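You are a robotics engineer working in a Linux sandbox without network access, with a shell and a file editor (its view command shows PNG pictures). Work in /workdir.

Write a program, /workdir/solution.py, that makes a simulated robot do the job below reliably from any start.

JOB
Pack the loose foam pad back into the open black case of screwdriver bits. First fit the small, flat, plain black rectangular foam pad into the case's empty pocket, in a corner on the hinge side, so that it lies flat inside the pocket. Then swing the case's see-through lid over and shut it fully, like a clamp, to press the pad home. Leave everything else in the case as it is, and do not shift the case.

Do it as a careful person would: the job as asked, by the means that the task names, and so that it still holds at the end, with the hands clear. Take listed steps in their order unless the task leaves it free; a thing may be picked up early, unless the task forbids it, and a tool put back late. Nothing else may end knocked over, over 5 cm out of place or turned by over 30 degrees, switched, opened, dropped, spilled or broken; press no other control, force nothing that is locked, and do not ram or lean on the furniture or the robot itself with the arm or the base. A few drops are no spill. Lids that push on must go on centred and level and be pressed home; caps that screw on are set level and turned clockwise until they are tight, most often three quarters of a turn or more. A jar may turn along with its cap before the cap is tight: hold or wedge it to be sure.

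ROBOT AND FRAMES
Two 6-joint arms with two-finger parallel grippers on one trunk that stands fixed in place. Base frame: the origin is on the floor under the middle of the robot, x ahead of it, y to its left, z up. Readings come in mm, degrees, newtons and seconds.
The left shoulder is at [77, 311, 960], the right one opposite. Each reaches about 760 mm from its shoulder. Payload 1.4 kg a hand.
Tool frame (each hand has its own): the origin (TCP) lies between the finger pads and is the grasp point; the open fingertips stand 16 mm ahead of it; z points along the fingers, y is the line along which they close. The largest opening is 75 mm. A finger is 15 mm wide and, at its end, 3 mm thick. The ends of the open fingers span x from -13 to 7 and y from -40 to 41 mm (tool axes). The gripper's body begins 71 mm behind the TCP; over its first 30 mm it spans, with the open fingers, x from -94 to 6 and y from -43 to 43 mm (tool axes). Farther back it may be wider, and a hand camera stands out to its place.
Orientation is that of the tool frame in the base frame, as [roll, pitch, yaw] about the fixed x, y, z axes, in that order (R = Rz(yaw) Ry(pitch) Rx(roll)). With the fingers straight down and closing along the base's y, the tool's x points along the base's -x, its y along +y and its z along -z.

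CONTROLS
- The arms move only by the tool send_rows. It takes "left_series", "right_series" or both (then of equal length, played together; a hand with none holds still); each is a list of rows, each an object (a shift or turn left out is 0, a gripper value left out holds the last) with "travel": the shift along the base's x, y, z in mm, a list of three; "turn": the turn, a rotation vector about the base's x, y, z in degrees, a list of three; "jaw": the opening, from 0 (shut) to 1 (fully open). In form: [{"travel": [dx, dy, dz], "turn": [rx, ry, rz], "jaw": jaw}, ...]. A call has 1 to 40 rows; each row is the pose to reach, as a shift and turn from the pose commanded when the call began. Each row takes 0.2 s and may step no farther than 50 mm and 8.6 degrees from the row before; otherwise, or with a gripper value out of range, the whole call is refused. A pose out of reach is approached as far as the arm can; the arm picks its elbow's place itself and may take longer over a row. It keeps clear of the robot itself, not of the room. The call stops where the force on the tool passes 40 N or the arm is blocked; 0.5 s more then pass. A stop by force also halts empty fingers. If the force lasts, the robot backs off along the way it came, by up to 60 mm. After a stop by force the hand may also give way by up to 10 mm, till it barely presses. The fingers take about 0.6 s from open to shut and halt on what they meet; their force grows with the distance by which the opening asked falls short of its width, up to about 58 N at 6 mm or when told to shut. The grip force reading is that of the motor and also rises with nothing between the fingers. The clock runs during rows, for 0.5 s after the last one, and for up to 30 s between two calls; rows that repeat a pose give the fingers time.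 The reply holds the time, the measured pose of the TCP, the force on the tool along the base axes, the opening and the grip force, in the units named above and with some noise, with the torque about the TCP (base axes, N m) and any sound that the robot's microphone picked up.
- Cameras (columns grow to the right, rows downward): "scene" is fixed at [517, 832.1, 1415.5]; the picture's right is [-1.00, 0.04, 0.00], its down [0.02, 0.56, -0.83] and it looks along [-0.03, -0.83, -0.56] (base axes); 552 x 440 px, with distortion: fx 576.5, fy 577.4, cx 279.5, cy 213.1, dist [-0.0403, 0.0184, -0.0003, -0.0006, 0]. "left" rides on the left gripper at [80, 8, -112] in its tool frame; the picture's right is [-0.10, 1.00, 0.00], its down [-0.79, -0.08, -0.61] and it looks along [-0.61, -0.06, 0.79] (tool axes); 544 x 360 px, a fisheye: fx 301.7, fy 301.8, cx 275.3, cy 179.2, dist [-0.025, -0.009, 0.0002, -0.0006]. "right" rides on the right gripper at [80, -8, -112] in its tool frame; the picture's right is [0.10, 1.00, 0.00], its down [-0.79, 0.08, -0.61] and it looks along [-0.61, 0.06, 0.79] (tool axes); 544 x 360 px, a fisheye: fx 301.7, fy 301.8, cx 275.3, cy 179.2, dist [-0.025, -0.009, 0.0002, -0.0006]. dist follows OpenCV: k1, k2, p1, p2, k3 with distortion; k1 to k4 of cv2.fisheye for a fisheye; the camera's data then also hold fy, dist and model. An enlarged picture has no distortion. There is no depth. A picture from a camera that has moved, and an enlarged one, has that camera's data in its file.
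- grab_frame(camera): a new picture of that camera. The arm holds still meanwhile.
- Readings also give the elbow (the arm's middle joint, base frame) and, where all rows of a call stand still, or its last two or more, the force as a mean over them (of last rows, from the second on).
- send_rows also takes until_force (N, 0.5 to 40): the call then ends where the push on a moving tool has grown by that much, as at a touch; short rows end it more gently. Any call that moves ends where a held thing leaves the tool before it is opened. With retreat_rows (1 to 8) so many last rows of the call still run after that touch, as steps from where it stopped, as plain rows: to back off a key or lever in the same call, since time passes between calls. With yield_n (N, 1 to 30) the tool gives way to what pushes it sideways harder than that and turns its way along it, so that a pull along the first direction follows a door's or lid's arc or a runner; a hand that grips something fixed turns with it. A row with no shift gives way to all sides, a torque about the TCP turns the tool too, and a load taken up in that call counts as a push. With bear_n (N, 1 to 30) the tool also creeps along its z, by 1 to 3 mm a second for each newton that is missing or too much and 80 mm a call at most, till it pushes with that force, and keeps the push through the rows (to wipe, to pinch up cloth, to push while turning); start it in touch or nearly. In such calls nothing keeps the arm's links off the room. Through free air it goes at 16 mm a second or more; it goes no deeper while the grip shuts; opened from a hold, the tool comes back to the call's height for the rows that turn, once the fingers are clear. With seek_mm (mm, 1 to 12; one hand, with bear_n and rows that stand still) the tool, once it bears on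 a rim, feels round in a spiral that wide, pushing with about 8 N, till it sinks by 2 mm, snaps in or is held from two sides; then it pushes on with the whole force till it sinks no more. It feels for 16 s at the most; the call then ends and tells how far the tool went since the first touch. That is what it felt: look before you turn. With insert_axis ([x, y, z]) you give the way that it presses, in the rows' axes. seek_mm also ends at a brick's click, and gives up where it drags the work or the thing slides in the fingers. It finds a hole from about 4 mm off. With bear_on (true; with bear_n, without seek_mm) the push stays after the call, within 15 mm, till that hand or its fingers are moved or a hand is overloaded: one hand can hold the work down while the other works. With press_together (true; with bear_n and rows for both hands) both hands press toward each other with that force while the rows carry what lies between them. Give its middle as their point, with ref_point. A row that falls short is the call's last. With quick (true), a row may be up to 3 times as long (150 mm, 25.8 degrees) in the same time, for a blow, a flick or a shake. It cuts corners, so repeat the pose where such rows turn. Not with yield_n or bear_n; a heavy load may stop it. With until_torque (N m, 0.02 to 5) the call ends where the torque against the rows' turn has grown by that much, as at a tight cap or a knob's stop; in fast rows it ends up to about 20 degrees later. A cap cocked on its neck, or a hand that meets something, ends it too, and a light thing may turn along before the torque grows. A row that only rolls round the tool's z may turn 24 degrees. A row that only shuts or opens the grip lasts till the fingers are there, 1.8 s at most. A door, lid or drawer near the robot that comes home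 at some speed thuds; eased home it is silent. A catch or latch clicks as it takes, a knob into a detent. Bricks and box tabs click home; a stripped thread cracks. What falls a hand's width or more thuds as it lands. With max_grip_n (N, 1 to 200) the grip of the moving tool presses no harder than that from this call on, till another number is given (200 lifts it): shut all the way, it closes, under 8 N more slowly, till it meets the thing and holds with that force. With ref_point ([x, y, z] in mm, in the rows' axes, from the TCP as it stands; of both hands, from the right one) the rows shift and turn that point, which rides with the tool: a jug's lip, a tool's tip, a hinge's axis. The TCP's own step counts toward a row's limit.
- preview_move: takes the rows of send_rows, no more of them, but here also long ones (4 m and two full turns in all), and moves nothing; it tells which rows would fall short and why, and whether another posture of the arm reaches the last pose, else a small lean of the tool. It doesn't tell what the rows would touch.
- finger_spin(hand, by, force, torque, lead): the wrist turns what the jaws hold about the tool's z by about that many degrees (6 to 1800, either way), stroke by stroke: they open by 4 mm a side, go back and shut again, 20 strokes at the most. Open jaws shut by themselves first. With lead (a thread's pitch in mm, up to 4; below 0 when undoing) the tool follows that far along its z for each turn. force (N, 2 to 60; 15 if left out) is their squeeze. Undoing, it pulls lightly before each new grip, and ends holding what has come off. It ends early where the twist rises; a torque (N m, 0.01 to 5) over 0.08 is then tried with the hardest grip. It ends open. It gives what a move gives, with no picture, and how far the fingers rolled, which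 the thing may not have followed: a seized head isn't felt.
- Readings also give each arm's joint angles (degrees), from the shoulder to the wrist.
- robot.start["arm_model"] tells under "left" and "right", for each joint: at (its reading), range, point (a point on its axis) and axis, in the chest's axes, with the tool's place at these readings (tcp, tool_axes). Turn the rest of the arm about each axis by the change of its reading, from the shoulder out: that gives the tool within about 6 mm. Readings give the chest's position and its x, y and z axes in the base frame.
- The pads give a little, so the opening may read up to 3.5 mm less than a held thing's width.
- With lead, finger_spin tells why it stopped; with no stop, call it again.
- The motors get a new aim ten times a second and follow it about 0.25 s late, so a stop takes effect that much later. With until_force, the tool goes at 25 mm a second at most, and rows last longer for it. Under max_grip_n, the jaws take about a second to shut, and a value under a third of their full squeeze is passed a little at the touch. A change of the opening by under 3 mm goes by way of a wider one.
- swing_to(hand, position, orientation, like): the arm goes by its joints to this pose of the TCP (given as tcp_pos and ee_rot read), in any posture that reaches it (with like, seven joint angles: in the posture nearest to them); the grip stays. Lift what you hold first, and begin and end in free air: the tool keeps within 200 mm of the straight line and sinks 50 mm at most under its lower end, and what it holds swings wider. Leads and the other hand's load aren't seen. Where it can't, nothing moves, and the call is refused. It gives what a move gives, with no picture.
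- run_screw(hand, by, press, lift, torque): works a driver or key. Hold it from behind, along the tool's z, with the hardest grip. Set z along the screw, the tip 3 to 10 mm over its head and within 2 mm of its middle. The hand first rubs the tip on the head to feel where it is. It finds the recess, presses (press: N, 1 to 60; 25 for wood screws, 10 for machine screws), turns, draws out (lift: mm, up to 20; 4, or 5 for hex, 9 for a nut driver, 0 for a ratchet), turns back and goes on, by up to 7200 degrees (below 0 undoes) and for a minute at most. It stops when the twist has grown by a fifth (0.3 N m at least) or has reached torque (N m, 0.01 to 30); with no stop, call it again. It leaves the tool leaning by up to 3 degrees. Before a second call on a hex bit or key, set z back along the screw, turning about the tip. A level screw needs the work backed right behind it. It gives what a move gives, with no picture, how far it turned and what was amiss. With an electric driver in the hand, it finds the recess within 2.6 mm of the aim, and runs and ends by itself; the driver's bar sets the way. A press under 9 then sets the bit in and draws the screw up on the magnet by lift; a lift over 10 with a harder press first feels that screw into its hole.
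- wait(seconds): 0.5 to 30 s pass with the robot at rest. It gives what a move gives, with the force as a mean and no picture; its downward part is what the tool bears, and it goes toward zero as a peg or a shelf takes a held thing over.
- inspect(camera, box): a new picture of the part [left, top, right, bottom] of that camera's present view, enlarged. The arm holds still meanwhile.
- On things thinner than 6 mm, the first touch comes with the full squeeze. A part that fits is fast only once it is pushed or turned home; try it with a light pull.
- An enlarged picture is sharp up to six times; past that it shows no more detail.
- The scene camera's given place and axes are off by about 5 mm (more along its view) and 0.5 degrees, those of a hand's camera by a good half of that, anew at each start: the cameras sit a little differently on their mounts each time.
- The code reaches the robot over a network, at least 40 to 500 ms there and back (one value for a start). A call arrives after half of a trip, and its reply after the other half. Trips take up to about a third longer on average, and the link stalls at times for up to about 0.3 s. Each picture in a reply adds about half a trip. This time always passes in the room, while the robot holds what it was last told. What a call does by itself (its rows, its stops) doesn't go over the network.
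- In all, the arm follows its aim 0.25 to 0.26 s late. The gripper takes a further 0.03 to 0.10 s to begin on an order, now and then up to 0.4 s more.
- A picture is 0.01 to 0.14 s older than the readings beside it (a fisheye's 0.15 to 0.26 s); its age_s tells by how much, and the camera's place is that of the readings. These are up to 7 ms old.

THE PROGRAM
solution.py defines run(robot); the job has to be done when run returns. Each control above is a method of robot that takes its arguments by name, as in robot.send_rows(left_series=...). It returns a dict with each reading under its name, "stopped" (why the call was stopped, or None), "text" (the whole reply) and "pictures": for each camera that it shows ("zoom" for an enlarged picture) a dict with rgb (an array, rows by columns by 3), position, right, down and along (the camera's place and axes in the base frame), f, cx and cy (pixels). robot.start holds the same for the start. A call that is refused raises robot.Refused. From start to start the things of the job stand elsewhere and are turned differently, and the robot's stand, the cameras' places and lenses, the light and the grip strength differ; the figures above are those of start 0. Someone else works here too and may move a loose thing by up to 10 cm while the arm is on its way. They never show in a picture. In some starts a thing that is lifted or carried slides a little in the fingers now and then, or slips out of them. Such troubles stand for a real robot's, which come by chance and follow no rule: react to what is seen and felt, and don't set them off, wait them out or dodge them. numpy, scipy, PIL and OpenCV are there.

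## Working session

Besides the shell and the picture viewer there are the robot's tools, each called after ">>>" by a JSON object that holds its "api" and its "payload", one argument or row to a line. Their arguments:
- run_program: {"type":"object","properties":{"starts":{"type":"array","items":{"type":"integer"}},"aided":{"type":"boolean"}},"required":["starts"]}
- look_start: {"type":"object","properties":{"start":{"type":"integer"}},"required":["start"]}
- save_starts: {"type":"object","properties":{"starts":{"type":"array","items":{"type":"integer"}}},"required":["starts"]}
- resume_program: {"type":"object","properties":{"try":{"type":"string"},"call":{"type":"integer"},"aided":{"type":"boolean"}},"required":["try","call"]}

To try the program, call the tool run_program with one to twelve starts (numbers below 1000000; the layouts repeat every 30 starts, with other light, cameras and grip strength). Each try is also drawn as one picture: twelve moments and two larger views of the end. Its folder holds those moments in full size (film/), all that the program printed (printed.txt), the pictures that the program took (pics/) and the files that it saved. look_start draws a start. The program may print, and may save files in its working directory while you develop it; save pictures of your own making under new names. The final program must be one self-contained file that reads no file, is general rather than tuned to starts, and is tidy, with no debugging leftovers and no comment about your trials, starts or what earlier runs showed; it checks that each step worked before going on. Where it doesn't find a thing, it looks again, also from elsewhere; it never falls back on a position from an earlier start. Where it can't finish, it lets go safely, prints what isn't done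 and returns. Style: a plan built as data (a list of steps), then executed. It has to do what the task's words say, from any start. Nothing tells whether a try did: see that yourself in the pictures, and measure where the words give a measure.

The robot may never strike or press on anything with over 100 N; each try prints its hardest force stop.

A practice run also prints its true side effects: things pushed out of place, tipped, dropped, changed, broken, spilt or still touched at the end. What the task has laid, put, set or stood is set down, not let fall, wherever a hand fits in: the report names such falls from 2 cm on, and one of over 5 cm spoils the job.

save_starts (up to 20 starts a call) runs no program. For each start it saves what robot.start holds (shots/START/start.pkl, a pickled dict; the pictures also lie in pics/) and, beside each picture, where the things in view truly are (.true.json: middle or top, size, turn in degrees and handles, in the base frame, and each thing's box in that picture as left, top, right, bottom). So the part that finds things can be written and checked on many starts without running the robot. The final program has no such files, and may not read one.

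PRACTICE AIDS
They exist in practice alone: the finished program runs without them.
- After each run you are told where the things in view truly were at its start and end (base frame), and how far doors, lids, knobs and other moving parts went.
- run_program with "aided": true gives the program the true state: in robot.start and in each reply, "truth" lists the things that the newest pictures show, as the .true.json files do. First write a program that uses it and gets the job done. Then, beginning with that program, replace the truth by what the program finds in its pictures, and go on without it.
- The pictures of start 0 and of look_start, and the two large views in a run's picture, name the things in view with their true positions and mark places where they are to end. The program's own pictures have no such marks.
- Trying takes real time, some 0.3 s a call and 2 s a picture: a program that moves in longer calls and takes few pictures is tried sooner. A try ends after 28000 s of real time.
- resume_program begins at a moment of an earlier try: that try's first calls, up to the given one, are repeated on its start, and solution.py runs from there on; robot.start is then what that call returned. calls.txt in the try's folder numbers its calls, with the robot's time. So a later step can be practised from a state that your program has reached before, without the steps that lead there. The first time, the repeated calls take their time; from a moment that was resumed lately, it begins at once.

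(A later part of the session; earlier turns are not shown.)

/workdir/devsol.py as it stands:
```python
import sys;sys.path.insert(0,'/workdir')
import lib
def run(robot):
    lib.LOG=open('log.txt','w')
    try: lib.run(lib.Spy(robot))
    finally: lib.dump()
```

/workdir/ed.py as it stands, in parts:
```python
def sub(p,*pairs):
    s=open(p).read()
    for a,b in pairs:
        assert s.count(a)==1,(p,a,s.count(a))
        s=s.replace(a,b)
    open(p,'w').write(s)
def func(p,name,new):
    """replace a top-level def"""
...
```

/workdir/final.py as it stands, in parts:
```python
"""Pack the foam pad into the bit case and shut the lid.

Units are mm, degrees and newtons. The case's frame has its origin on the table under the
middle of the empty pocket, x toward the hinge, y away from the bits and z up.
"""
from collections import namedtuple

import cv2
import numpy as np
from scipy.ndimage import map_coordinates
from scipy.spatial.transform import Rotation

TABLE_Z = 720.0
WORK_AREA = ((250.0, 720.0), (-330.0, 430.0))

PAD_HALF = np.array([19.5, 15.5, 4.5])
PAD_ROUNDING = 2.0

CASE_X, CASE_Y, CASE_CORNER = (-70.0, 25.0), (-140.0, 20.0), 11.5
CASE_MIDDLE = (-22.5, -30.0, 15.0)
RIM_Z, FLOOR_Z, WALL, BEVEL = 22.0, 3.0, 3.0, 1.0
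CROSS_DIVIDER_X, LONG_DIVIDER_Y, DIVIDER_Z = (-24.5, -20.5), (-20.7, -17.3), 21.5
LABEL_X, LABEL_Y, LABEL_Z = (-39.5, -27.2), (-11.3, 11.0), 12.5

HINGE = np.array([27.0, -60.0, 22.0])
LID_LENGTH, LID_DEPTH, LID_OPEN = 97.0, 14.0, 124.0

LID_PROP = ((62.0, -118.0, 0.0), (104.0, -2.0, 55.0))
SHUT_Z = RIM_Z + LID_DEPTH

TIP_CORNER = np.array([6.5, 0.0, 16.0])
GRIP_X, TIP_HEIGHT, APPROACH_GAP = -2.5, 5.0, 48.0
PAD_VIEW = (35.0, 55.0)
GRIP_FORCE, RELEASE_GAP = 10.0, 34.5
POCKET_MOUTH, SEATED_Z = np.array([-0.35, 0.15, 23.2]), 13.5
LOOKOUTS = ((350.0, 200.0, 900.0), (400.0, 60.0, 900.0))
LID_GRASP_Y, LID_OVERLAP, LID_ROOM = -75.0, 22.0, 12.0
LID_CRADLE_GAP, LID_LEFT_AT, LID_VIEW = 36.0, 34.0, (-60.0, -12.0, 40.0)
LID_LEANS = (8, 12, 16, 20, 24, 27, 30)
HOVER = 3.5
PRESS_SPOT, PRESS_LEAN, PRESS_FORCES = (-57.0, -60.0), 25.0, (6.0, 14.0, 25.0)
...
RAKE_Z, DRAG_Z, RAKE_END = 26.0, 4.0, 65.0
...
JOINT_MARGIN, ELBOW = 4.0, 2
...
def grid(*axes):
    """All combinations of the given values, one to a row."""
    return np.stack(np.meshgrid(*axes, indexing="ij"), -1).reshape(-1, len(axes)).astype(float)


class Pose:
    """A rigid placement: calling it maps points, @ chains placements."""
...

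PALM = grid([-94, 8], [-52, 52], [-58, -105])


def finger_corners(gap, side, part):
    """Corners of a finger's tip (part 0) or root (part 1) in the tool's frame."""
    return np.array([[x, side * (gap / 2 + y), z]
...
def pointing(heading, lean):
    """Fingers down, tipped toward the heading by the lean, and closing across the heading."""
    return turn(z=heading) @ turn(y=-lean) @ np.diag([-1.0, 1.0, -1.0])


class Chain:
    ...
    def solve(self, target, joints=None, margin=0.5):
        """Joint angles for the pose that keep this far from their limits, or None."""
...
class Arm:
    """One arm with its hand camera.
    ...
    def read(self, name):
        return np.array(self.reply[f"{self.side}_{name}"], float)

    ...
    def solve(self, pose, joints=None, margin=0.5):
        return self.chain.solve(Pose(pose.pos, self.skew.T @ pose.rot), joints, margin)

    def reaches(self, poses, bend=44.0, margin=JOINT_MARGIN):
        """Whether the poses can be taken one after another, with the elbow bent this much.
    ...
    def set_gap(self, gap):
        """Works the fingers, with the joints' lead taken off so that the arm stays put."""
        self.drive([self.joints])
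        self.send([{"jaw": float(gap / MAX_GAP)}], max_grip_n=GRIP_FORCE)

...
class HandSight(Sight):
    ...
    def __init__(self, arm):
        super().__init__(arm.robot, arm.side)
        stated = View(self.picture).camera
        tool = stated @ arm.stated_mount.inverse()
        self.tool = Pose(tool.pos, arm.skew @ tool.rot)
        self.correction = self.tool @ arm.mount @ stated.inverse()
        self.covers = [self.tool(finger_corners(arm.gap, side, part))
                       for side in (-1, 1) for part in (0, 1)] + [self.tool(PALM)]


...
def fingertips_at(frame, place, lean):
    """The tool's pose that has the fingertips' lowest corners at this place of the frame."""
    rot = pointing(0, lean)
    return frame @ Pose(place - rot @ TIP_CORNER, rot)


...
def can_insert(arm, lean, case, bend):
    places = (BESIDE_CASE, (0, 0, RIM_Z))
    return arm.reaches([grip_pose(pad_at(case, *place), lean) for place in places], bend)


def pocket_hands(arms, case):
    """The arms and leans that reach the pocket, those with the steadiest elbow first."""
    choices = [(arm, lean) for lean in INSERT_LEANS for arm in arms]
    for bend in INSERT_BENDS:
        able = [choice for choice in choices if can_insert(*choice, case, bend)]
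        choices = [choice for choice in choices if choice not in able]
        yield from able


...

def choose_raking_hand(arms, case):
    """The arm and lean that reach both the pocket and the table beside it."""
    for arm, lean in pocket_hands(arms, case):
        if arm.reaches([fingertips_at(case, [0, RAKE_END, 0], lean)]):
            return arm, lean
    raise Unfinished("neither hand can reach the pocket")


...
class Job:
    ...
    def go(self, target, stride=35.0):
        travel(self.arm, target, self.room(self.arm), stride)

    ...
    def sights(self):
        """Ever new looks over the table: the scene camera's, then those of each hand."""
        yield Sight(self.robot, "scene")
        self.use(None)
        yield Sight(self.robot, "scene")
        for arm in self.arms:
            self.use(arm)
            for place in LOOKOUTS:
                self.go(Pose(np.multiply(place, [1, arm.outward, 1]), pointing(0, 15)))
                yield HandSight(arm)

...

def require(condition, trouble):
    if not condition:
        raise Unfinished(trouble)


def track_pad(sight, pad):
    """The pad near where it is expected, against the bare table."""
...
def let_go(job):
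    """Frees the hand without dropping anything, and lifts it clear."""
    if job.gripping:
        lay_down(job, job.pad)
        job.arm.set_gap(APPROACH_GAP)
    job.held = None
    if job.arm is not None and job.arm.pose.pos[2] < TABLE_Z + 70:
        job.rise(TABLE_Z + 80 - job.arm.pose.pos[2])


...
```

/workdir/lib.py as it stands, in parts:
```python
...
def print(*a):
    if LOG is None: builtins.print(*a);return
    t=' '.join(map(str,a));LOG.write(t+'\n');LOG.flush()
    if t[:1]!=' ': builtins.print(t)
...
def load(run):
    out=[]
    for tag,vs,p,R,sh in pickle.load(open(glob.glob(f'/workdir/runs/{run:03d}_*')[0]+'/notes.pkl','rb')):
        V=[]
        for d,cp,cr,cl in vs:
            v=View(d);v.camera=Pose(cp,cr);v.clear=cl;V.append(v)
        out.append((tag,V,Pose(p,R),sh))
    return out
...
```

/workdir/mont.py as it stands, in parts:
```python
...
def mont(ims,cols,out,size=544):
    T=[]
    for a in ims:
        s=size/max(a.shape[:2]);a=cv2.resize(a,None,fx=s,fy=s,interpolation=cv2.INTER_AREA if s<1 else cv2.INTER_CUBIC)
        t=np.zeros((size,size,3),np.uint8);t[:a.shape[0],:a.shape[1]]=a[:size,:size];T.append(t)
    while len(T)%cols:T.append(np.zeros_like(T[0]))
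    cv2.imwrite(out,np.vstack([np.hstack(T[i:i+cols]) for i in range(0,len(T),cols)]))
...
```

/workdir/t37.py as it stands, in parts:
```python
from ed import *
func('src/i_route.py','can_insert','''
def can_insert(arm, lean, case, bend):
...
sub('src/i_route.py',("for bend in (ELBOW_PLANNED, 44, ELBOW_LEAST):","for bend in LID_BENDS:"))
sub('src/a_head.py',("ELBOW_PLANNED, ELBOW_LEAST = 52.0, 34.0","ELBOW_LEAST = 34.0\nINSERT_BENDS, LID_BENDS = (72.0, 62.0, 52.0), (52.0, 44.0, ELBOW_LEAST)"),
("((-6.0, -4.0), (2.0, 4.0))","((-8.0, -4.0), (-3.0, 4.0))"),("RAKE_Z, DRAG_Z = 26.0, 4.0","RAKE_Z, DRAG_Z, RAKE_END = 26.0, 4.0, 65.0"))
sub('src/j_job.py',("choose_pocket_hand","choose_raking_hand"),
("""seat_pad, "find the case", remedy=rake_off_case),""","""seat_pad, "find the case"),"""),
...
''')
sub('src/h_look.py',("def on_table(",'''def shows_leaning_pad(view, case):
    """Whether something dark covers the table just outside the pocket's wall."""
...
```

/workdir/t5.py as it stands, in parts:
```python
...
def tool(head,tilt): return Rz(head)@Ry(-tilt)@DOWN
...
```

View /workdir/runs/031_start30/film.png

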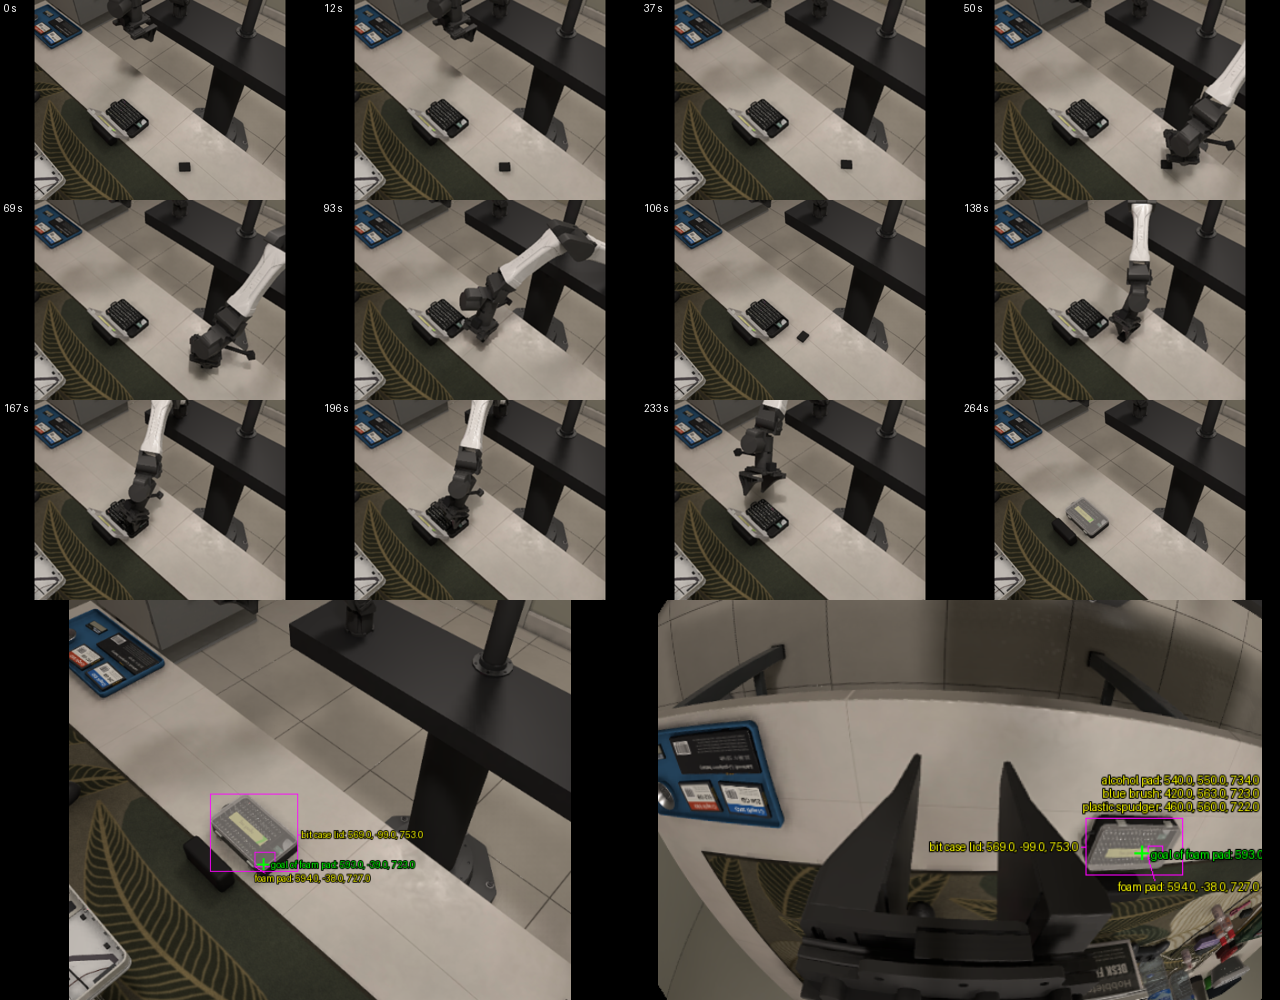

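```bash
cd /workdir && ls runs/031_start30/ runs/031_start30/pics | head -80; head -40 runs/031_start30/calls.txt | cut -c1-200; sed -n 1,45p runs/030_start0/log.txt | cut -c1-220
```

```text
runs/031_start30/:
calls.txt
film
film.png
pics
printed.txt
solution.py

runs/031_start30/pics:
000_left.json
000_left.png
000_right.json
000_right.png
000_scene.json
000_scene.png
001_right.json
001_right.png
002_zoom.json
002_zoom.png
003_left.json
003_left.png
004_zoom.json
004_zoom.png
005_scene.json
005_scene.png
006_zoom.json
006_zoom.png
007_scene.json
007_scene.png
008_zoom.json
008_zoom.png
015_left.json
015_left.png
016_zoom.json
016_zoom.png
017_left.json
017_left.png
018_zoom.json
018_zoom.png
021_left.json
021_left.png
022_zoom.json
022_zoom.png
026_left.json
026_left.png
027_zoom.json
027_zoom.png
031_scene.json
031_scene.png
032_zoom.json
032_zoom.png
033_scene.json
033_scene.png
034_zoom.json
034_zoom.png
039_left.json
039_left.png
040_zoom.json
040_zoom.png
041_left.json
041_left.png
042_zoom.json
042_zoom.png
045_left.json
045_left.png
046_zoom.json
046_zoom.png
050_left.json
050_left.png
051_zoom.json
051_zoom.png
053_left.json
053_left.png
054_zoom.json
054_zoom.png
058_left.json
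058_left.png
059_zoom.json
059_zoom.png
062_left.json
1 0.2 s grab_frame
2 0.8 s inspect
3 1.3 s grab_frame
4 1.9 s inspect
5 2.4 s grab_frame
6 5.2 s inspect
7 6.7 s grab_frame
8 11.9 s inspect
9 15.3 s send_rows
10 18.6 s send_rows
11 19.6 s send_rows
12 22.3 s send_rows
13 22.6 s grab_frame
14 23.1 s inspect
15 23.7 s grab_frame
16 25.5 s inspect
17 27.7 s send_rows
18 28.1 s grab_frame
19 28.6 s inspect
20 29.9 s send_rows
21 30.9 s send_rows
22 31.2 s grab_frame
23 31.7 s inspect
24 33.8 s send_rows
25 37.1 s send_rows
26 37.5 s grab_frame
27 39.8 s inspect
28 41.2 s grab_frame
29 46.2 s inspect
30 50.0 s send_rows
31 51.0 s send_rows
32 52.1 s send_rows
33 52.5 s grab_frame
34 53.0 s inspect
35 53.5 s grab_frame
36 55.3 s inspect
37 57.6 s send_rows
38 58.0 s grab_frame
39 58.5 s inspect
40 59.8 s send_rows
drop at [-2, 9, 0]
    == check the hand cameras check_cameras
  fingers pos [ 298.64 -151.88  980.88] rot [179.65  -0.  ] hd 179.9 share 0.92
  fingers pos [338.14 511.36 946.75] rot [179.2    0.01] hd -179.9 share 0.95
    == find the case find_case
  spot case pos [596.1 -48.3 708.4] rot [-0.75 -0.49] hd -0.0 share 0.83
    label 1.0 13.553946
    == find the pad find_pad
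  spot pad pos [562.33 207.47 735.23] rot [-0.58  0.83] hd 136.3 share 0.92
    == find room to grip the pad check_room
    == reach for the pad reach_for_pad
    grip left 20 False
    travel right 0.0 0.0 9
    travel left 0.0 0.0 12
    lead off [-0.02  0.02  0.17 -0.06 -0.    0.05] bias [-0.07  0.07 -0.07  0.07 -0.04 -0.07] drag [0.14 0.8  0.29 0.28 0.34 0.29]
  fingers pos [531.4  231.59 796.41] rot [-177.25    0.01] hd 136.5 share 0.86
  spot pad pos [562.98 187.86 727.82] rot [-2.3   3.18] hd 130.9 share 1.00
    == grip the pad grip_pad
  fingers pos [554.35 192.67 759.61] rot [-176.98    0.09] hd 131.1 share 0.87
    lead off [-0.16 -0.17  0.17 -0.14  0.   -0.03] bias [-0.01  0.   -0.02  0.    0.01 -0.03] drag [0.17 0.75 0.26 0.32 0.31 0.27]
  track pad pos [562.71 190.01 726.55] rot [ 0.06 -0.02] hd -49.0 share 1.00
    settle [ 0.95 -0.59  0.4  -0.32 -0.22 -0.01]
  track pad pos [562.4  189.59 726.25] rot [0.05 0.03] hd -49.1 share 0.99
    lead off [-0.05 -0.06  0.02  0.05 -0.02 -0.04] bias [-0.02 -0.01 -0.01 -0.07 -0.06 -0.03] drag [0.17 0.74 0.26 0.36 0.27 0.27]
  track pad pos [562.24 190.77 727.58] rot [ 0.28 -0.4 ] hd -48.8 share 1.00
    grip along 1.5 height 4.1 cant 1.0 gap 30.4 force 12.1
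    == bring the pad to the case bring_pad
    travel left 0.0 0.0 14
bring the pad to the case: the pad needs another grip
    == find the case find_case
    travel left 0.0 0.0 3
    lead off [ 0.   -0.01 -0.24 -0.01 -0.05  0.04] bias [-0.04 -0.06  0.14 -0.39 -0.08 -0.03] drag [0.13 0.89 0.26 0.35 0.22 0.2 ]
    travel left 0.0 0.0 15
  spot case pos [596.07 -47.67 708.91] rot [-0.7  -0.55] hd 0.0 share 0.83
    label 1.0 14.3681135
    == find the pad find_pad
  spot pad pos [544.66  47.12 721.77] rot [-1.39  0.22] hd 5.1 share 0.99
    == find room to grip the pad check_room
    == reach for the pad reach_for_pad
    grip right 38 True
    travel right 0.0 0.0 16
    lead off [-0.11 -0.08  0.04 -0.11 -0.04 -0.06] bias [-0.01 -0.08  0.   -0.02 -0.04 -0.04] drag [0.21 0.7  0.25 0.4  0.3  0.31]
  fingers pos [506.08  42.78 797.39] rot [170.2  -0. ] hd -174.8 share 0.45
  spot pad pos [542.44  43.21 723.87] rot [-1.11 -0.19] hd 7.7 share 1.00
    == grip the pad grip_pad
```

```bash
cd /workdir && cat mont.py; python - <<'E'
import cv2
from mont import mont
d='runs/031_start30/pics/'
mont([cv2.imread(d+n+'.png') for n in ('018_zoom','021_left','022_zoom','026_left','027_zoom')],3,'pics/a.png',480)
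E
grep -n -B8 "not where it should" runs/030_start0/log.txt runs/025_start19/log.txt | cut -c1-230
```

```text
import cv2,numpy as np
def br(a,g=.55): return np.ascontiguousarray((255*(a/255.)**g).astype(np.uint8)[...,::-1])
def mont(ims,cols,out,size=544):
    T=[]
    for a in ims:
        s=size/max(a.shape[:2]);a=cv2.resize(a,None,fx=s,fy=s,interpolation=cv2.INTER_AREA if s<1 else cv2.INTER_CUBIC)
        t=np.zeros((size,size,3),np.uint8);t[:a.shape[0],:a.shape[1]]=a[:size,:size];T.append(t)
    while len(T)%cols:T.append(np.zeros_like(T[0]))
    cv2.imwrite(out,np.vstack([np.hstack(T[i:i+cols]) for i in range(0,len(T),cols)]))
def plot(series,w=800,h=210,title='',step=None):
    a=np.full((h,w,3),255,np.uint8);lo=min(np.nanmin(s) for s in series);hi=max(np.nanmax(s) for s in series);pad=(hi-lo)*.05+1e-9;lo-=pad;hi+=pad
    step=step or 10**np.floor(np.log10((hi-lo)/2))
    for y in np.arange(np.ceil(lo/step),hi/step)*step:
        v=int((hi-y)/(hi-lo)*h);cv2.line(a,(0,v),(w,v),(220,220,220));cv2.putText(a,'%g'%round(y,3),(0,v),0,.35,(0,0,0))
    for s,c in zip(series,[(200,80,0),(0,0,230),(0,150,0),(150,0,150)]):
        P=np.c_[np.linspace(25,w-5,len(s)),(hi-np.array(s))/(hi-lo)*h].astype(np.int32);cv2.polylines(a,[P],False,c,1,cv2.LINE_AA)
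        for p in P: cv2.circle(a,tuple(map(int,p)),2,c,-1)
    cv2.putText(a,title,(30,12),0,.45,(0,0,0));cv2.rectangle(a,(0,0),(w-1,h-1),(0,0,0));return a
runs/030_start0/log.txt-41-    travel right 0.0 0.0 16
runs/030_start0/log.txt-42-    lead off [-0.11 -0.08  0.04 -0.11 -0.04 -0.06] bias [-0.01 -0.08  0.   -0.02 -0.04 -0.04] drag [0.21 0.7  0.25 0.4  0.3  0.31]
runs/030_start0/log.txt-43-  fingers pos [506.08  42.78 797.39] rot [170.2  -0. ] hd -174.8 share 0.45
runs/030_start0/log.txt-44-  spot pad pos [542.44  43.21 723.87] rot [-1.11 -0.19] hd 7.7 share 1.00
runs/030_start0/log.txt-45-    == grip the pad grip_pad
runs/030_start0/log.txt-46-  fingers pos [533.08  42.78 758.98] rot [-170.18    0.06] hd -172.4 share 0.72
runs/030_start0/log.txt-47-    lead off [ 0.01 -0.03 -0.23  0.11 -0.08  0.03] bias [-0.02 -0.05 -0.05 -0.03 -0.08 -0.07] drag [0.22 0.72 0.28 0.41 0.32 0.33]
runs/030_start0/log.txt-48-  track pad pos [542.02  44.59 723.67] rot [0. 0.] hd 7.7 share 0.00
runs/030_start0/log.txt:49:grip the pad: the pad is not where it should be
--
runs/025_start19/log.txt-11-    travel left 0.0 0.0 11
runs/025_start19/log.txt-12-    lead off [-0.   -0.01 -0.01  0.02  0.   -0.  ] bias [-0.03 -0.04 -0.07  0.07  0.04 -0.07] drag [0.16 0.73 0.29 0.28 0.34 0.21]
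runs/025_start19/log.txt-13-  fingers pos [437.8  260.07 798.32] rot [-177.      0.09] hd 170.5 share 0.68
runs/025_start19/log.txt-14-  spot pad pos [478.56 254.92 724.4 ] rot [2.36 1.1 ] hd 168.2 share 1.00
runs/025_start19/log.txt-15-    == grip the pad grip_pad
runs/025_start19/log.txt-16-  fingers pos [475.1  257.88 759.19] rot [177.28   0.03] hd 168.3 share 0.85
runs/025_start19/log.txt-17-    lead off [-0.   -0.03 -0.04  0.07 -0.   -0.  ] bias [-0.06 -0.06 -0.05  0.01  0.01 -0.11] drag [0.18 0.71 0.28 0.32 0.36 0.22]
runs/025_start19/log.txt-18-  track pad pos [477.57 256.81 724.18] rot [-0.01  0.02] hd -11.7 share 0.00
runs/025_start19/log.txt:19:grip the pad: the pad is not where it should be
```

View /workdir/pics/a.png

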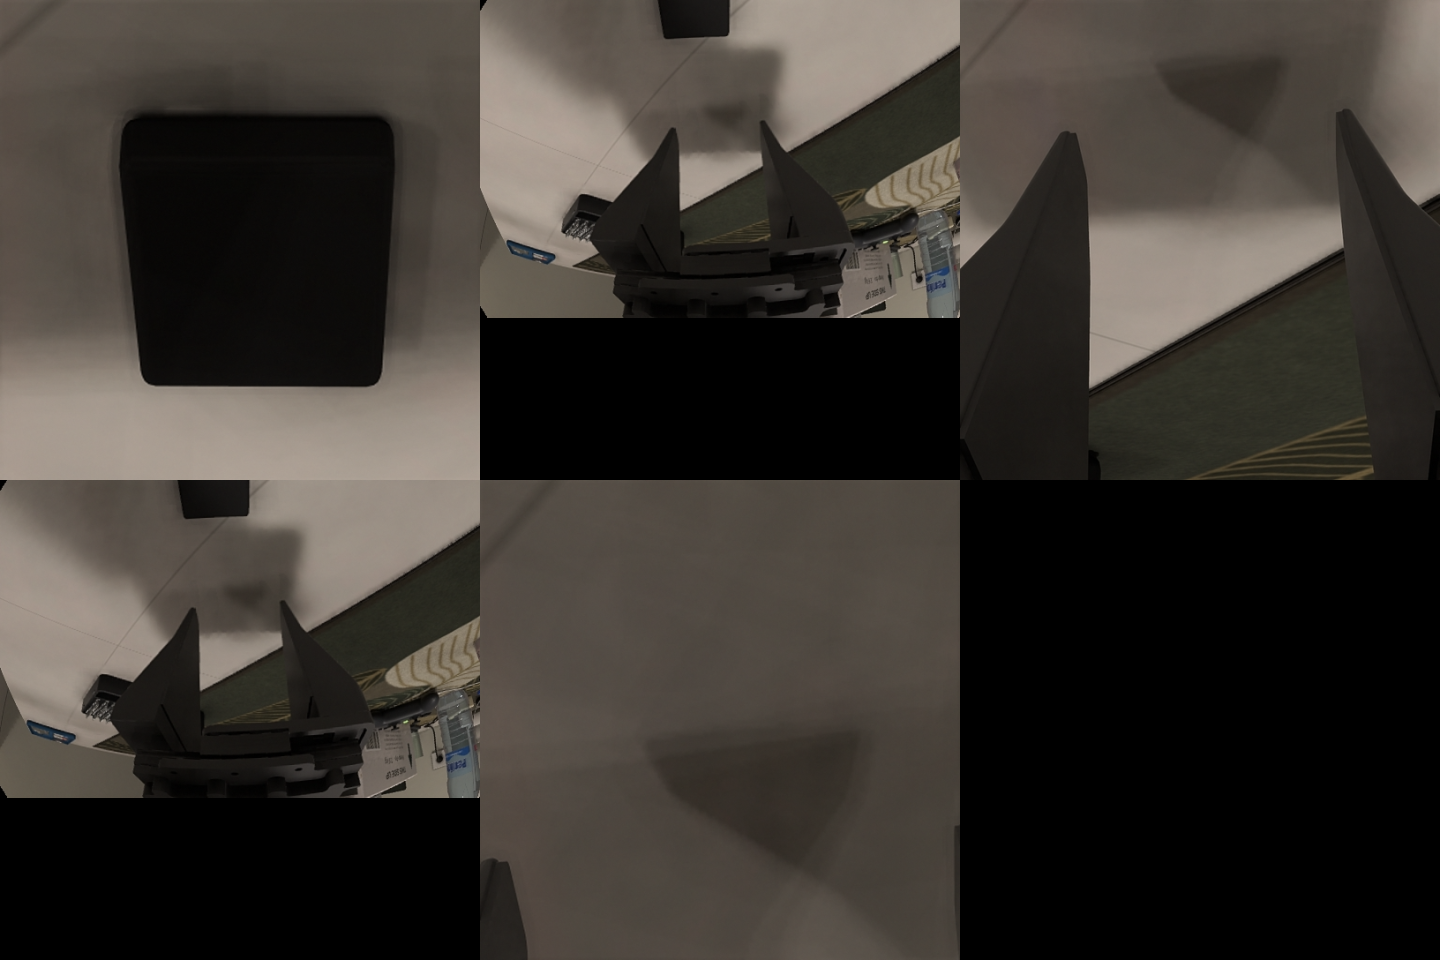

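```bash
cd /workdir && grep -n -A60 "^dropped" runs/030_start29/log.txt | cut -c1-200 | grep -v "lead off" | head -70; ls runs/030_start29/pics | tail -30 | grep png | tr '\n' ' '
```

```text
43:dropped (array([ 1., -1., 25.]), 66.0, 56)
44-lower the pad into the pocket: dropped on purpose
45-    == bring the pad to the case bring_pad
46-bring the pad to the case: the pad has slipped out
47-    == find the case find_case
48-    travel right 0.0 0.0 15
49-    travel right 0.0 0.0 8
50-  spot case pos [540.68 -45.58 710.65] rot [0.2  2.01] hd -1.4 share 0.84
51-    label 1.0 16.289387
52-    == find the pad find_pad
53-  spot pad pos [415.  -42.  724.5] rot [0. 0.] hd 36.0 share 0.00
54-    travel right 0.0 0.0 8
55-  !! send_rows stopped in row 1 (right hand): the held thing left the tool; the commanded pose is now the measured one [] t 84.9 [([351.6, -201.2, 898.5], 0.1)] {'name': 'foam pad', 'centre': [327.
56-find the pad: the right arm was stopped (stopped in row 1 (right hand): the held thing left the tool; the commanded pose is now the measured one)
57-    == find the pad clear_wall
58-    travel right 0.0 0.0 10
59-    resync [-0.03  1.92  0.07  0.09  0.2   0.04]
61-  fingers pos [489.97  26.96 782.55] rot [172.99   0.03] hd 178.3 share 0.45
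62-  spot case pos [542.16 -43.61 714.6 ] rot [1.63 1.48] hd -1.6 share 0.79
63-    case [544.07 -45.33 718.  ] skew [-1.66 -1.44  0.2 ]
65-    leaning 0.8737792
66-    == feel that the pad lies flat seat_pad
67-  track case pos [545.26 -44.7  715.36] rot [-1.91  0.72] hd -1.0 share 0.81
68-  >> true pad (array([-215. , -179. ,   -0.5]), -3.0, 0)
70-  track case pos [544.19 -41.41 716.13] rot [ 0.33 -0.75] hd -1.7 share 0.89
71-  >> true pad (array([-215. , -179. ,   -0.5]), -3.0, 0)
72-    seat tips at [-5.63 -5.45  6.89]
73-  track case pos [543.5  -41.36 715.8 ] rot [0.03 0.13] hd -1.5 share 0.91
74-  >> true pad (array([-215. , -179. ,   -0.5]), -3.0, 0)
75-    seat tips at [-1.08  3.85 10.1 ]
76-  track case pos [545.41 -43.64 715.82] rot [-0.01 -0.27] hd -1.7 share 0.85
77-  >> true pad (array([-215. , -179. ,   -0.5]), -3.0, 0)
78-    seat tips at [-9.55 -2.83  5.11]
79-  track case pos [543.29 -41.39 715.68] rot [0.02 0.26] hd -1.0 share 0.91
80-  >> true pad (array([-215. , -179. ,   -0.5]), -3.0, 0)
81-    seat tips at [-1.92  3.35  8.69]
82-feel that the pad lies flat: the pad does not lie flat in the pocket
83-    == find the case find_case
84-    travel right 0.0 0.0 15
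85-    travel right 0.0 0.0 8
86-  spot case pos [541.74 -43.98 708.24] rot [0.64 2.32] hd -0.9 share 0.88
87-    label 1.0 15.76891
88-    == find the pad find_pad
89-    travel right 0.0 0.0 8
90-    travel right 0.0 0.0 8
91-    travel right 0.0 0.0 6
92-    travel right 0.0 0.0 12
93-    travel left 0.0 0.0 8
94-    travel left 0.0 0.0 6
95-find the pad: no camera shows the pad
96-    == find the pad clear_wall
97-    travel left 0.0 0.0 12
98-    travel right 0.0 0.0 16
100-  fingers pos [487.5   26.19 782.26] rot [173.13   0.04] hd 179.3 share 0.49
101-  spot case pos [541.41 -43.52 713.91] rot [1.6 1.5] hd -1.3 share 0.78
102-    case [543.68 -45.   717.33] skew [-1.63 -1.47  0.44]
336_scene.png 337_scene.png 339_right.png 340_zoom.png 341_scene.png 343_scene.png 345_right.png 347_right.png 350_left.png 352_left.png 358_right.png 359_zoom.png 360_right.png 361_zoom.png 364_right.png 
```

```bash
cd /workdir && grep -n -A70 "^dropped" runs/030_start0/log.txt | cut -c1-200 | grep -v "lead off" | head -60
```

```text
88:dropped (array([ 1.,  4., 17.]), -90.0, 41)
89-lower the pad into the pocket: dropped on purpose
90-    == bring the pad to the case bring_pad
91-bring the pad to the case: the pad has slipped out
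92-    == find the case find_case
93-    travel right 0.0 0.0 16
94-  spot case pos [596.1  -48.33 708.39] rot [-0.75 -0.54] hd -0.0 share 0.82
95-    label 1.0 12.080674
96-    == find the pad find_pad
97-    travel right 0.0 0.0 8
98-    travel right 0.0 0.0 6
99-    travel right 0.0 0.0 12
100-    travel left 0.0 0.0 8
101-    travel left 0.0 0.0 6
102-find the pad: no camera shows the pad
103-    == find the pad clear_wall
104-find the pad: neither hand can reach the pocket
105-    == find the case find_case
106-    travel left 0.0 0.0 12
107-  spot case pos [596.07 -47.83 708.79] rot [-0.71 -0.55] hd 0.0 share 0.83
108-    label 1.0 12.145159
109-    == find the pad find_pad
110-    travel right 0.0 0.0 8
111-    travel right 0.0 0.0 6
112-    travel right 0.0 0.0 12
113-    travel left 0.0 0.0 8
114-    travel left 0.0 0.0 6
115-find the pad: no camera shows the pad
116-    == find the pad clear_wall
117-find the pad: neither hand can reach the pocket
118-    == find the case find_case
119-    travel left 0.0 0.0 12
120-  spot case pos [596.12 -48.87 707.97] rot [-0.78 -0.54] hd -0.0 share 0.82
121-    label 1.0 12.241851
122-    == find the pad find_pad
123-    travel right 0.0 0.0 8
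124-    travel right 0.0 0.0 6
125-  spot pad pos [588.97 -25.05 725.53] rot [-0.55 -0.02] hd 2.8 share 0.80
126-    travel right 0.0 0.0 12
127-    travel left 0.0 0.0 8
128-    travel left 0.0 0.0 6
129-find the pad: no camera shows the pad
130-    == find the pad clear_wall
131-find the pad: neither hand can reach the pocket
132-    == find the case find_case
133-    travel left 0.0 0.0 12
134-  spot case pos [596.1  -48.34 708.39] rot [-0.75 -0.55] hd -0.0 share 0.83
135-    label 1.0 11.991104
136-    == find the pad find_pad
137-    travel right 0.0 0.0 8
138-    travel right 0.0 0.0 6
139-  spot pad pos [589.36 -25.01 724.94] rot [-0.59 -0.05] hd 2.8 share 0.77
140-    travel right 0.0 0.0 12
141-    travel left 0.0 0.0 8
142-    travel left 0.0 0.0 6
143-find the pad: no camera shows the pad
144-    == find the pad clear_wall
145-find the pad: neither hand can reach the pocket
146-    == find the case find_case
147-    travel left 0.0 0.0 12
```

```bash
cd /workdir && python - <<'E'
import cv2
from mont import mont
d='runs/030_start29/pics/'
mont([cv2.imread(d+n+'.png') for n in ('343_scene','345_right','347_right')],3,'pics/a.png',540)
E
```

```text
(no output)
```

View /workdir/pics/a.png

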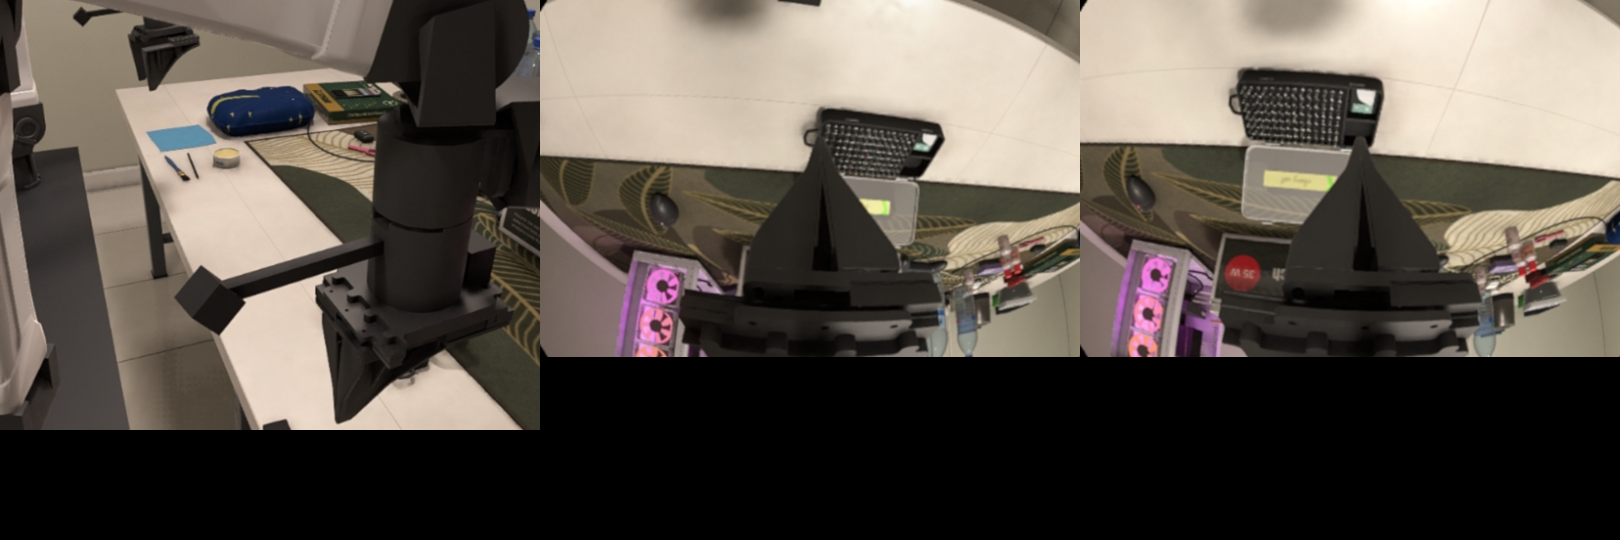

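```bash
cd /workdir && cat t13.py | head -30; cat > t39.py <<'E'
from lib import *
import pickle
class R: pass
for s in (0,1,5):
    r=R();r.start=pickle.load(open(f'shots/{s}/start.pkl','rb'))
    arms=[Arm(r,h) for h in('right','left')]
    print(s,'lookouts',[[ (a.solve(Pose([x,y*a.outward,z],pointing(0,l)),None,4) is not None) for x,y,z,l in((320,200,900,0),(330,180,920,0),(400,60,900,15))] for a in arms])
    if s: continue
    for x in(487,542,597):
      for y in(-95,-40,15):
        case=Pose([x,y,718])
        out=[]
        for arm,lean in list(pocket_hands(arms,case))[:5]:
            j=arm.solve(fingertips_at(case,[0,RAKE_END,0],lean),None,4)
            out.append((arm.side[0],lean,None if j is None else round(j[ELBOW])))
        print(x,y,out)
E
OMP_NUM_THREADS=1 python t39.py
```

```text
from lib import *
import time
for s in range(30):
    st=pickle.load(open(f'shots/{s}/start.pkl','rb'));T={t['name']:t for t in json.load(open(f'shots/{s}/pics/000_scene.true.json'))['things']}
    class R: start=st
    arms=[Arm(R,'right'),Arm(R,'left')]
    case=Pose(np.array(T['bit case pocket']['top'])-[0,0,3]);pad=Pose(T['foam pad']['centre'],turn(z=T['foam pad']['yaw']+90))
    t=time.time()
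    try:
        a,lean,p,d=choose_grip(arms,pad,case,0);x=''
        if not d:
            b,l2,p2,d2=choose_grip(arms,pad_at(case,*RELAY_PLACE),case,0);x=(b.side,l2,d2)
        print(s,case.pos[:2],pad.pos[:2],a.side,lean,round(p.heading),d,x,[(a.side,l) for a,l in [choose_lid_hand(arms,case)]])
    except Unfinished as e: print(s,e)
0 lookouts [[True, True, True], [True, True, True]]
487 -95 [('r', 20, 72), ('r', 23, 77), ('r', 26, 81), ('r', 29, 86), ('r', 32, 90)]
487 -40 [('r', 23, 60), ('r', 26, 66), ('r', 29, 71), ('r', 32, 75), ('r', 35, 80)]
487 15 [('l', 23, 88), ('l', 26, 92), ('l', 29, 96), ('l', 32, 100), ('r', 35, 61)]
542 -95 [('r', 26, 60), ('r', 29, 66), ('r', 32, 72), ('r', 35, 77), ('r', 38, 81)]
542 -40 [('r', 32, 54), ('r', 35, 60), ('r', 38, 66), ('r', 29, 47), ('r', 23, None)]
542 15 [('l', 35, 87), ('l', 38, 91), ('l', 29, 78), ('l', 32, 83), ('l', 26, 73)]
597 -95 [('r', 38, 59), ('r', 32, 44), ('r', 35, 53), ('r', 29, 32)]
597 -40 [('r', 38, 35), ('r', 35, None)]
597 15 [('l', 38, 72)]
1 lookouts [[True, True, True], [True, True, True]]
5 lookouts [[True, True, True], [True, True, True]]
```

```bash
cd /workdir && python - <<'E'
from ed import *
func('src/i_route.py','pocket_hands','''
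def pocket_hands(arms, case):
    """The arms and leans that reach the pocket, the steadiest first; a wobbly one only in need."""
    choices, able = [(arm, lean) for lean in INSERT_LEANS for arm in arms], []
    for bend in INSERT_BENDS:
        able += [choice for choice in choices if choice not in able and can_insert(*choice, case, bend)]
    return able or [choice for choice in choices if can_insert(*choice, case, ELBOW_LEAST)]
''')
func('src/i_route.py','choose_raking_hand','''
def choose_raking_hand(arms, case):
    """An arm and lean that reach the pocket, and if possible the table beside it too."""
    hands = pocket_hands(arms, case)
    require(hands, "neither hand can reach the pocket")
    return max(hands, key=lambda hand: hand[0].reaches([fingertips_at(case, [0, RAKE_END, 0], hand[1])]))
''')
sub('src/j_job.py',('''def require(condition, trouble):
    if not condition:
        raise Unfinished(trouble)


''',''),
('''            for place in LOOKOUTS:
                self.go(Pose(np.multiply(place, [1, arm.outward, 1]), pointing(0, 15)))
''','''            for place, lean in LOOKOUTS:
                self.go(Pose(np.multiply(place, [1, arm.outward, 1]), pointing(0, lean)))
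'''),
('''        job.arm.set_gap(APPROACH_GAP)
    job.held = None
''','''        job.arm.set_gap(APPROACH_GAP)
    elif job.held is not None:
        job.arm.set_gap(RELEASE_GAP)
    job.held = None
'''))
sub('src/d_models.py',('''

PALM = grid([-94, 8], [-52, 52], [-58, -105])

''',''))
sub('src/h_look.py',('self.tool(PALM)','self.tool(grid(*PALM))'))
open('src/a_head.py','w').write('''"""Pack the foam pad into the bit case and shut the lid.

Units are mm, degrees and newtons. The case's frame has its origin on the table under the
middle of the empty pocket, x toward the hinge, y away from the bits and z up. A lean tips
the fingers from straight down toward the way they face.
"""
from collections import namedtuple

import cv2
import numpy as np
from scipy.ndimage import map_coordinates
from scipy.spatial.transform import Rotation

UP = np.array([0.0, 0.0, 1.0])

# The table, in the base frame.
TABLE_Z = 720.0
WORK_AREA = ((250.0, 720.0), (-330.0, 430.0))

# The pad.
PAD_HALF, PAD_ROUNDING = np.array([19.5, 15.5, 4.5]), 2.0

# The case, its lid and the prop that the open lid leans on, in the case's frame.
CASE_X, CASE_Y, CASE_CORNER = (-70.0, 25.0), (-140.0, 20.0), 11.5
CASE_MIDDLE = (-22.5, -30.0, 15.0)
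RIM_Z, WALL, BEVEL = 22.0, 3.0, 1.0
CROSS_DIVIDER_X, LONG_DIVIDER_Y, DIVIDER_Z = (-24.5, -20.5), (-20.7, -17.3), 21.5
LABEL_X, LABEL_Y, LABEL_Z = (-39.5, -27.2), (-11.3, 11.0), 12.5
POCKET_MOUTH = np.array([-0.35, 0.15, 23.2])
HINGE = np.array([27.0, -60.0, 22.0])
LID_LENGTH, LID_DEPTH, LID_OPEN = 97.0, 14.0, 124.0
SHUT_Z = RIM_Z + LID_DEPTH
LID_PROP = ((62.0, -118.0, 0.0), (104.0, -2.0, 55.0))

# The hand, in the tool's frame. A finger's section is its z, its x span and its y span.
FINGER_SECTIONS = ((16.0, (-3.5, 6.5), (0.0, 2.8)),
                   (-11.0, (-29.0, 7.0), (0.5, 7.5)),
                   (-60.0, (-65.0, 8.0), (1.0, 28.0)))
TIP_CORNER = np.array([6.5, 0.0, 16.0])
PALM = ((-94.0, 8.0), (-52.0, 52.0), (-105.0, -58.0))
MAX_GAP, MAX_ROWS = 75.0, 40

# The arms. Places are those of the left hand; the right one mirrors them.
JOINT_DRAG = np.array([0.18, 0.75, 0.25, 0.32, 0.32, 0.25])     # friction's lag, joint by joint
JOINT_MARGIN = 4.0
ELBOW, ELBOW_LEAST = 2, 34.0                                    # its index, and its least bend
REST_PLACE = (300.0, 400.0, 985.0)
LOOKOUTS = (((320.0, 200.0, 900.0), 0.0), ((400.0, 60.0, 900.0), 15.0))     # place and lean

# Gripping the pad.
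PAD_VIEW = (35.0, 55.0)                 # how far back and up the hand looks at it from
GRIP_X, TIP_HEIGHT = -2.5, 5.0          # the fingertips: along the pad, and over its underside
APPROACH_GAP, RELEASE_GAP, GRIP_FORCE = 48.0, 34.5, 10.0

# Carrying it and putting it in, in the case's frame.
CARRY_HEIGHT, HOVER_HEIGHT = 34.0, 45.0
BESIDE_CASE = (-50.0, 70.0, CARRY_HEIGHT)
RELAY_PLACE = (-60.0, 90.0, 0.0)        # where it is laid down for another grip
INSERT_LEANS, RELAY_LEANS = (20, 23, 26, 29, 32, 35, 38), (20, 14, 26, 8, 32, 38)
INSERT_BENDS = (72.0, 62.0, 52.0)
LINE_UP_HEIGHT = 3.5                    # over the pocket's mouth
FEEL_SPOTS, SEATED_Z = ((-8.0, -4.0), (-3.0, 4.0)), 13.5
RAKE_Z, DRAG_Z, RAKE_END = 26.0, 4.0, 65.0

# Shutting the lid, in the case's frame.
LID_VIEW = (-60.0, -12.0, 40.0)         # from over its free edge to where the hand looks from
LID_GRASP_Y, LID_OVERLAP, LID_ROOM = -75.0, 22.0, 12.0
LID_CRADLE_GAP, LID_LEFT_AT = 36.0, 34.0    # the opening, and the lid's angle, when it is let down
LID_LEANS, LID_BENDS = (8, 12, 16, 20, 24, 27, 30), (52.0, 44.0, ELBOW_LEAST)
PRESS_SPOT, PRESS_LEAN, PRESS_FORCES = (-57.0, -60.0), 25.0, (6.0, 14.0, 25.0)
SHUT_GAP = 4.0

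MAX_SETBACKS = 12


class Unfinished(Exception):
    """A step could not be completed."""


def require(condition, trouble):
    if not condition:
        raise Unfinished(trouble)


''')
import re
s=open('src/j_job.py').read();s=re.sub(r'\bHOVER\b','LINE_UP_HEIGHT',s);open('src/j_job.py','w').write(s)
E
grep -n "FLOOR_Z" src/*.py; python build.py; OMP_NUM_THREADS=1 python t13.py | cut -c1-120 | head -8
cat > unused.py <<'E'
import ast,collections,builtins
src=open('final.py').read();t=ast.parse(src)
loads=collections.Counter(n.id for n in ast.walk(t) if isinstance(n,ast.Name) and isinstance(n.ctx,ast.Load))
attrs=collections.Counter(n.attr for n in ast.walk(t) if isinstance(n,ast.Attribute) and isinstance(n.ctx,ast.Load))
top=set()
for n in t.body:
    if isinstance(n,(ast.FunctionDef,ast.ClassDef)): top.add(n.name)
    if isinstance(n,ast.Assign): top|={x.id for x in ast.walk(n) if isinstance(x,ast.Name) and isinstance(x.ctx,ast.Store)}
    if isinstance(n,(ast.Import,ast.ImportFrom)): top|={a.asname or a.name for a in n.names}
print('unused top',[x for x in top if not loads[x]])
for c in ast.walk(t):
    if isinstance(c,ast.ClassDef):
        for f in c.body:
            if isinstance(f,ast.FunctionDef) and not f.name.startswith('__') and not attrs[f.name]: print('unused method',c.name,f.name)
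    if isinstance(c,ast.Attribute) and isinstance(c.ctx,ast.Store) and not attrs[c.attr]: print('unused attr',c.attr)
    if isinstance(c,ast.FunctionDef):
        st={x.id for x in ast.walk(c) if isinstance(x,ast.Name) and isinstance(x.ctx,ast.Store)}|{a.arg for x in ast.walk(c) if isinstance(x,ast.arguments) for a in x.args+([x.vararg] if x.vararg else [])+([x.kwarg] if x.kwarg else [])}
        ld={x.id for x in ast.walk(c) if isinstance(x,ast.Name) and isinstance(x.ctx,ast.Load)}
        u=st-ld-{'_','self'}
        if u: print('unused local',c.name,u)
for n in t.body:
    if isinstance(n,(ast.FunctionDef,ast.ClassDef)):
        st={x.id for x in ast.walk(n) if isinstance(x,ast.Name) and isinstance(x.ctx,ast.Store)}|{a.arg for x in ast.walk(n) if isinstance(x,ast.arguments) for a in x.args+([x.vararg] if x.vararg else [])+([x.kwarg] if x.kwarg else [])}|{x.name for x in ast.walk(n) if isinstance(x,(ast.FunctionDef,ast.ExceptHandler))}
        un={x.id for x in ast.walk(n) if isinstance(x,ast.Name) and isinstance(x.ctx,ast.Load)}-st-top-set(dir(builtins))
        if un: print('UNDEFINED',n.name,un)
E
python unused.py
```

```text
1309 lines; longest 108
0 [592. -40.] [560. 192.] left 20 -44 False ('right', 38, True) [('right', 30)]
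1 [542. -40.] [486.  39.] right 35 63 True  [('right', 20)]
2 [542. -40.] [555. 242.] left 35 -43 True  [('right', 20)]
3 [492. -90.] [485. 139.] right 35 19 True  [('right', 8)]
4 [592. -40.] [510. 196.] left 20 -58 False ('right', 38, True) [('right', 30)]
5 [542. -90.] [521.  -6.] right 29 -33 True  [('right', 16)]
6 [542.  10.] [514. 245.] left 38 -70 True  [('right', 24)]
7 [492. -40.] [471. 242.] left 35 -37 True  [('right', 8)]
unused top ['run']
UNDEFINED Arm {'stride'}
```

```bash
cd /workdir && sed -i 's/^FORCE_PRESS=.*/FORCE_PRESS=[1]*99/' lib.py && cp devsol.py solution.py
```

```text
(no output)
```

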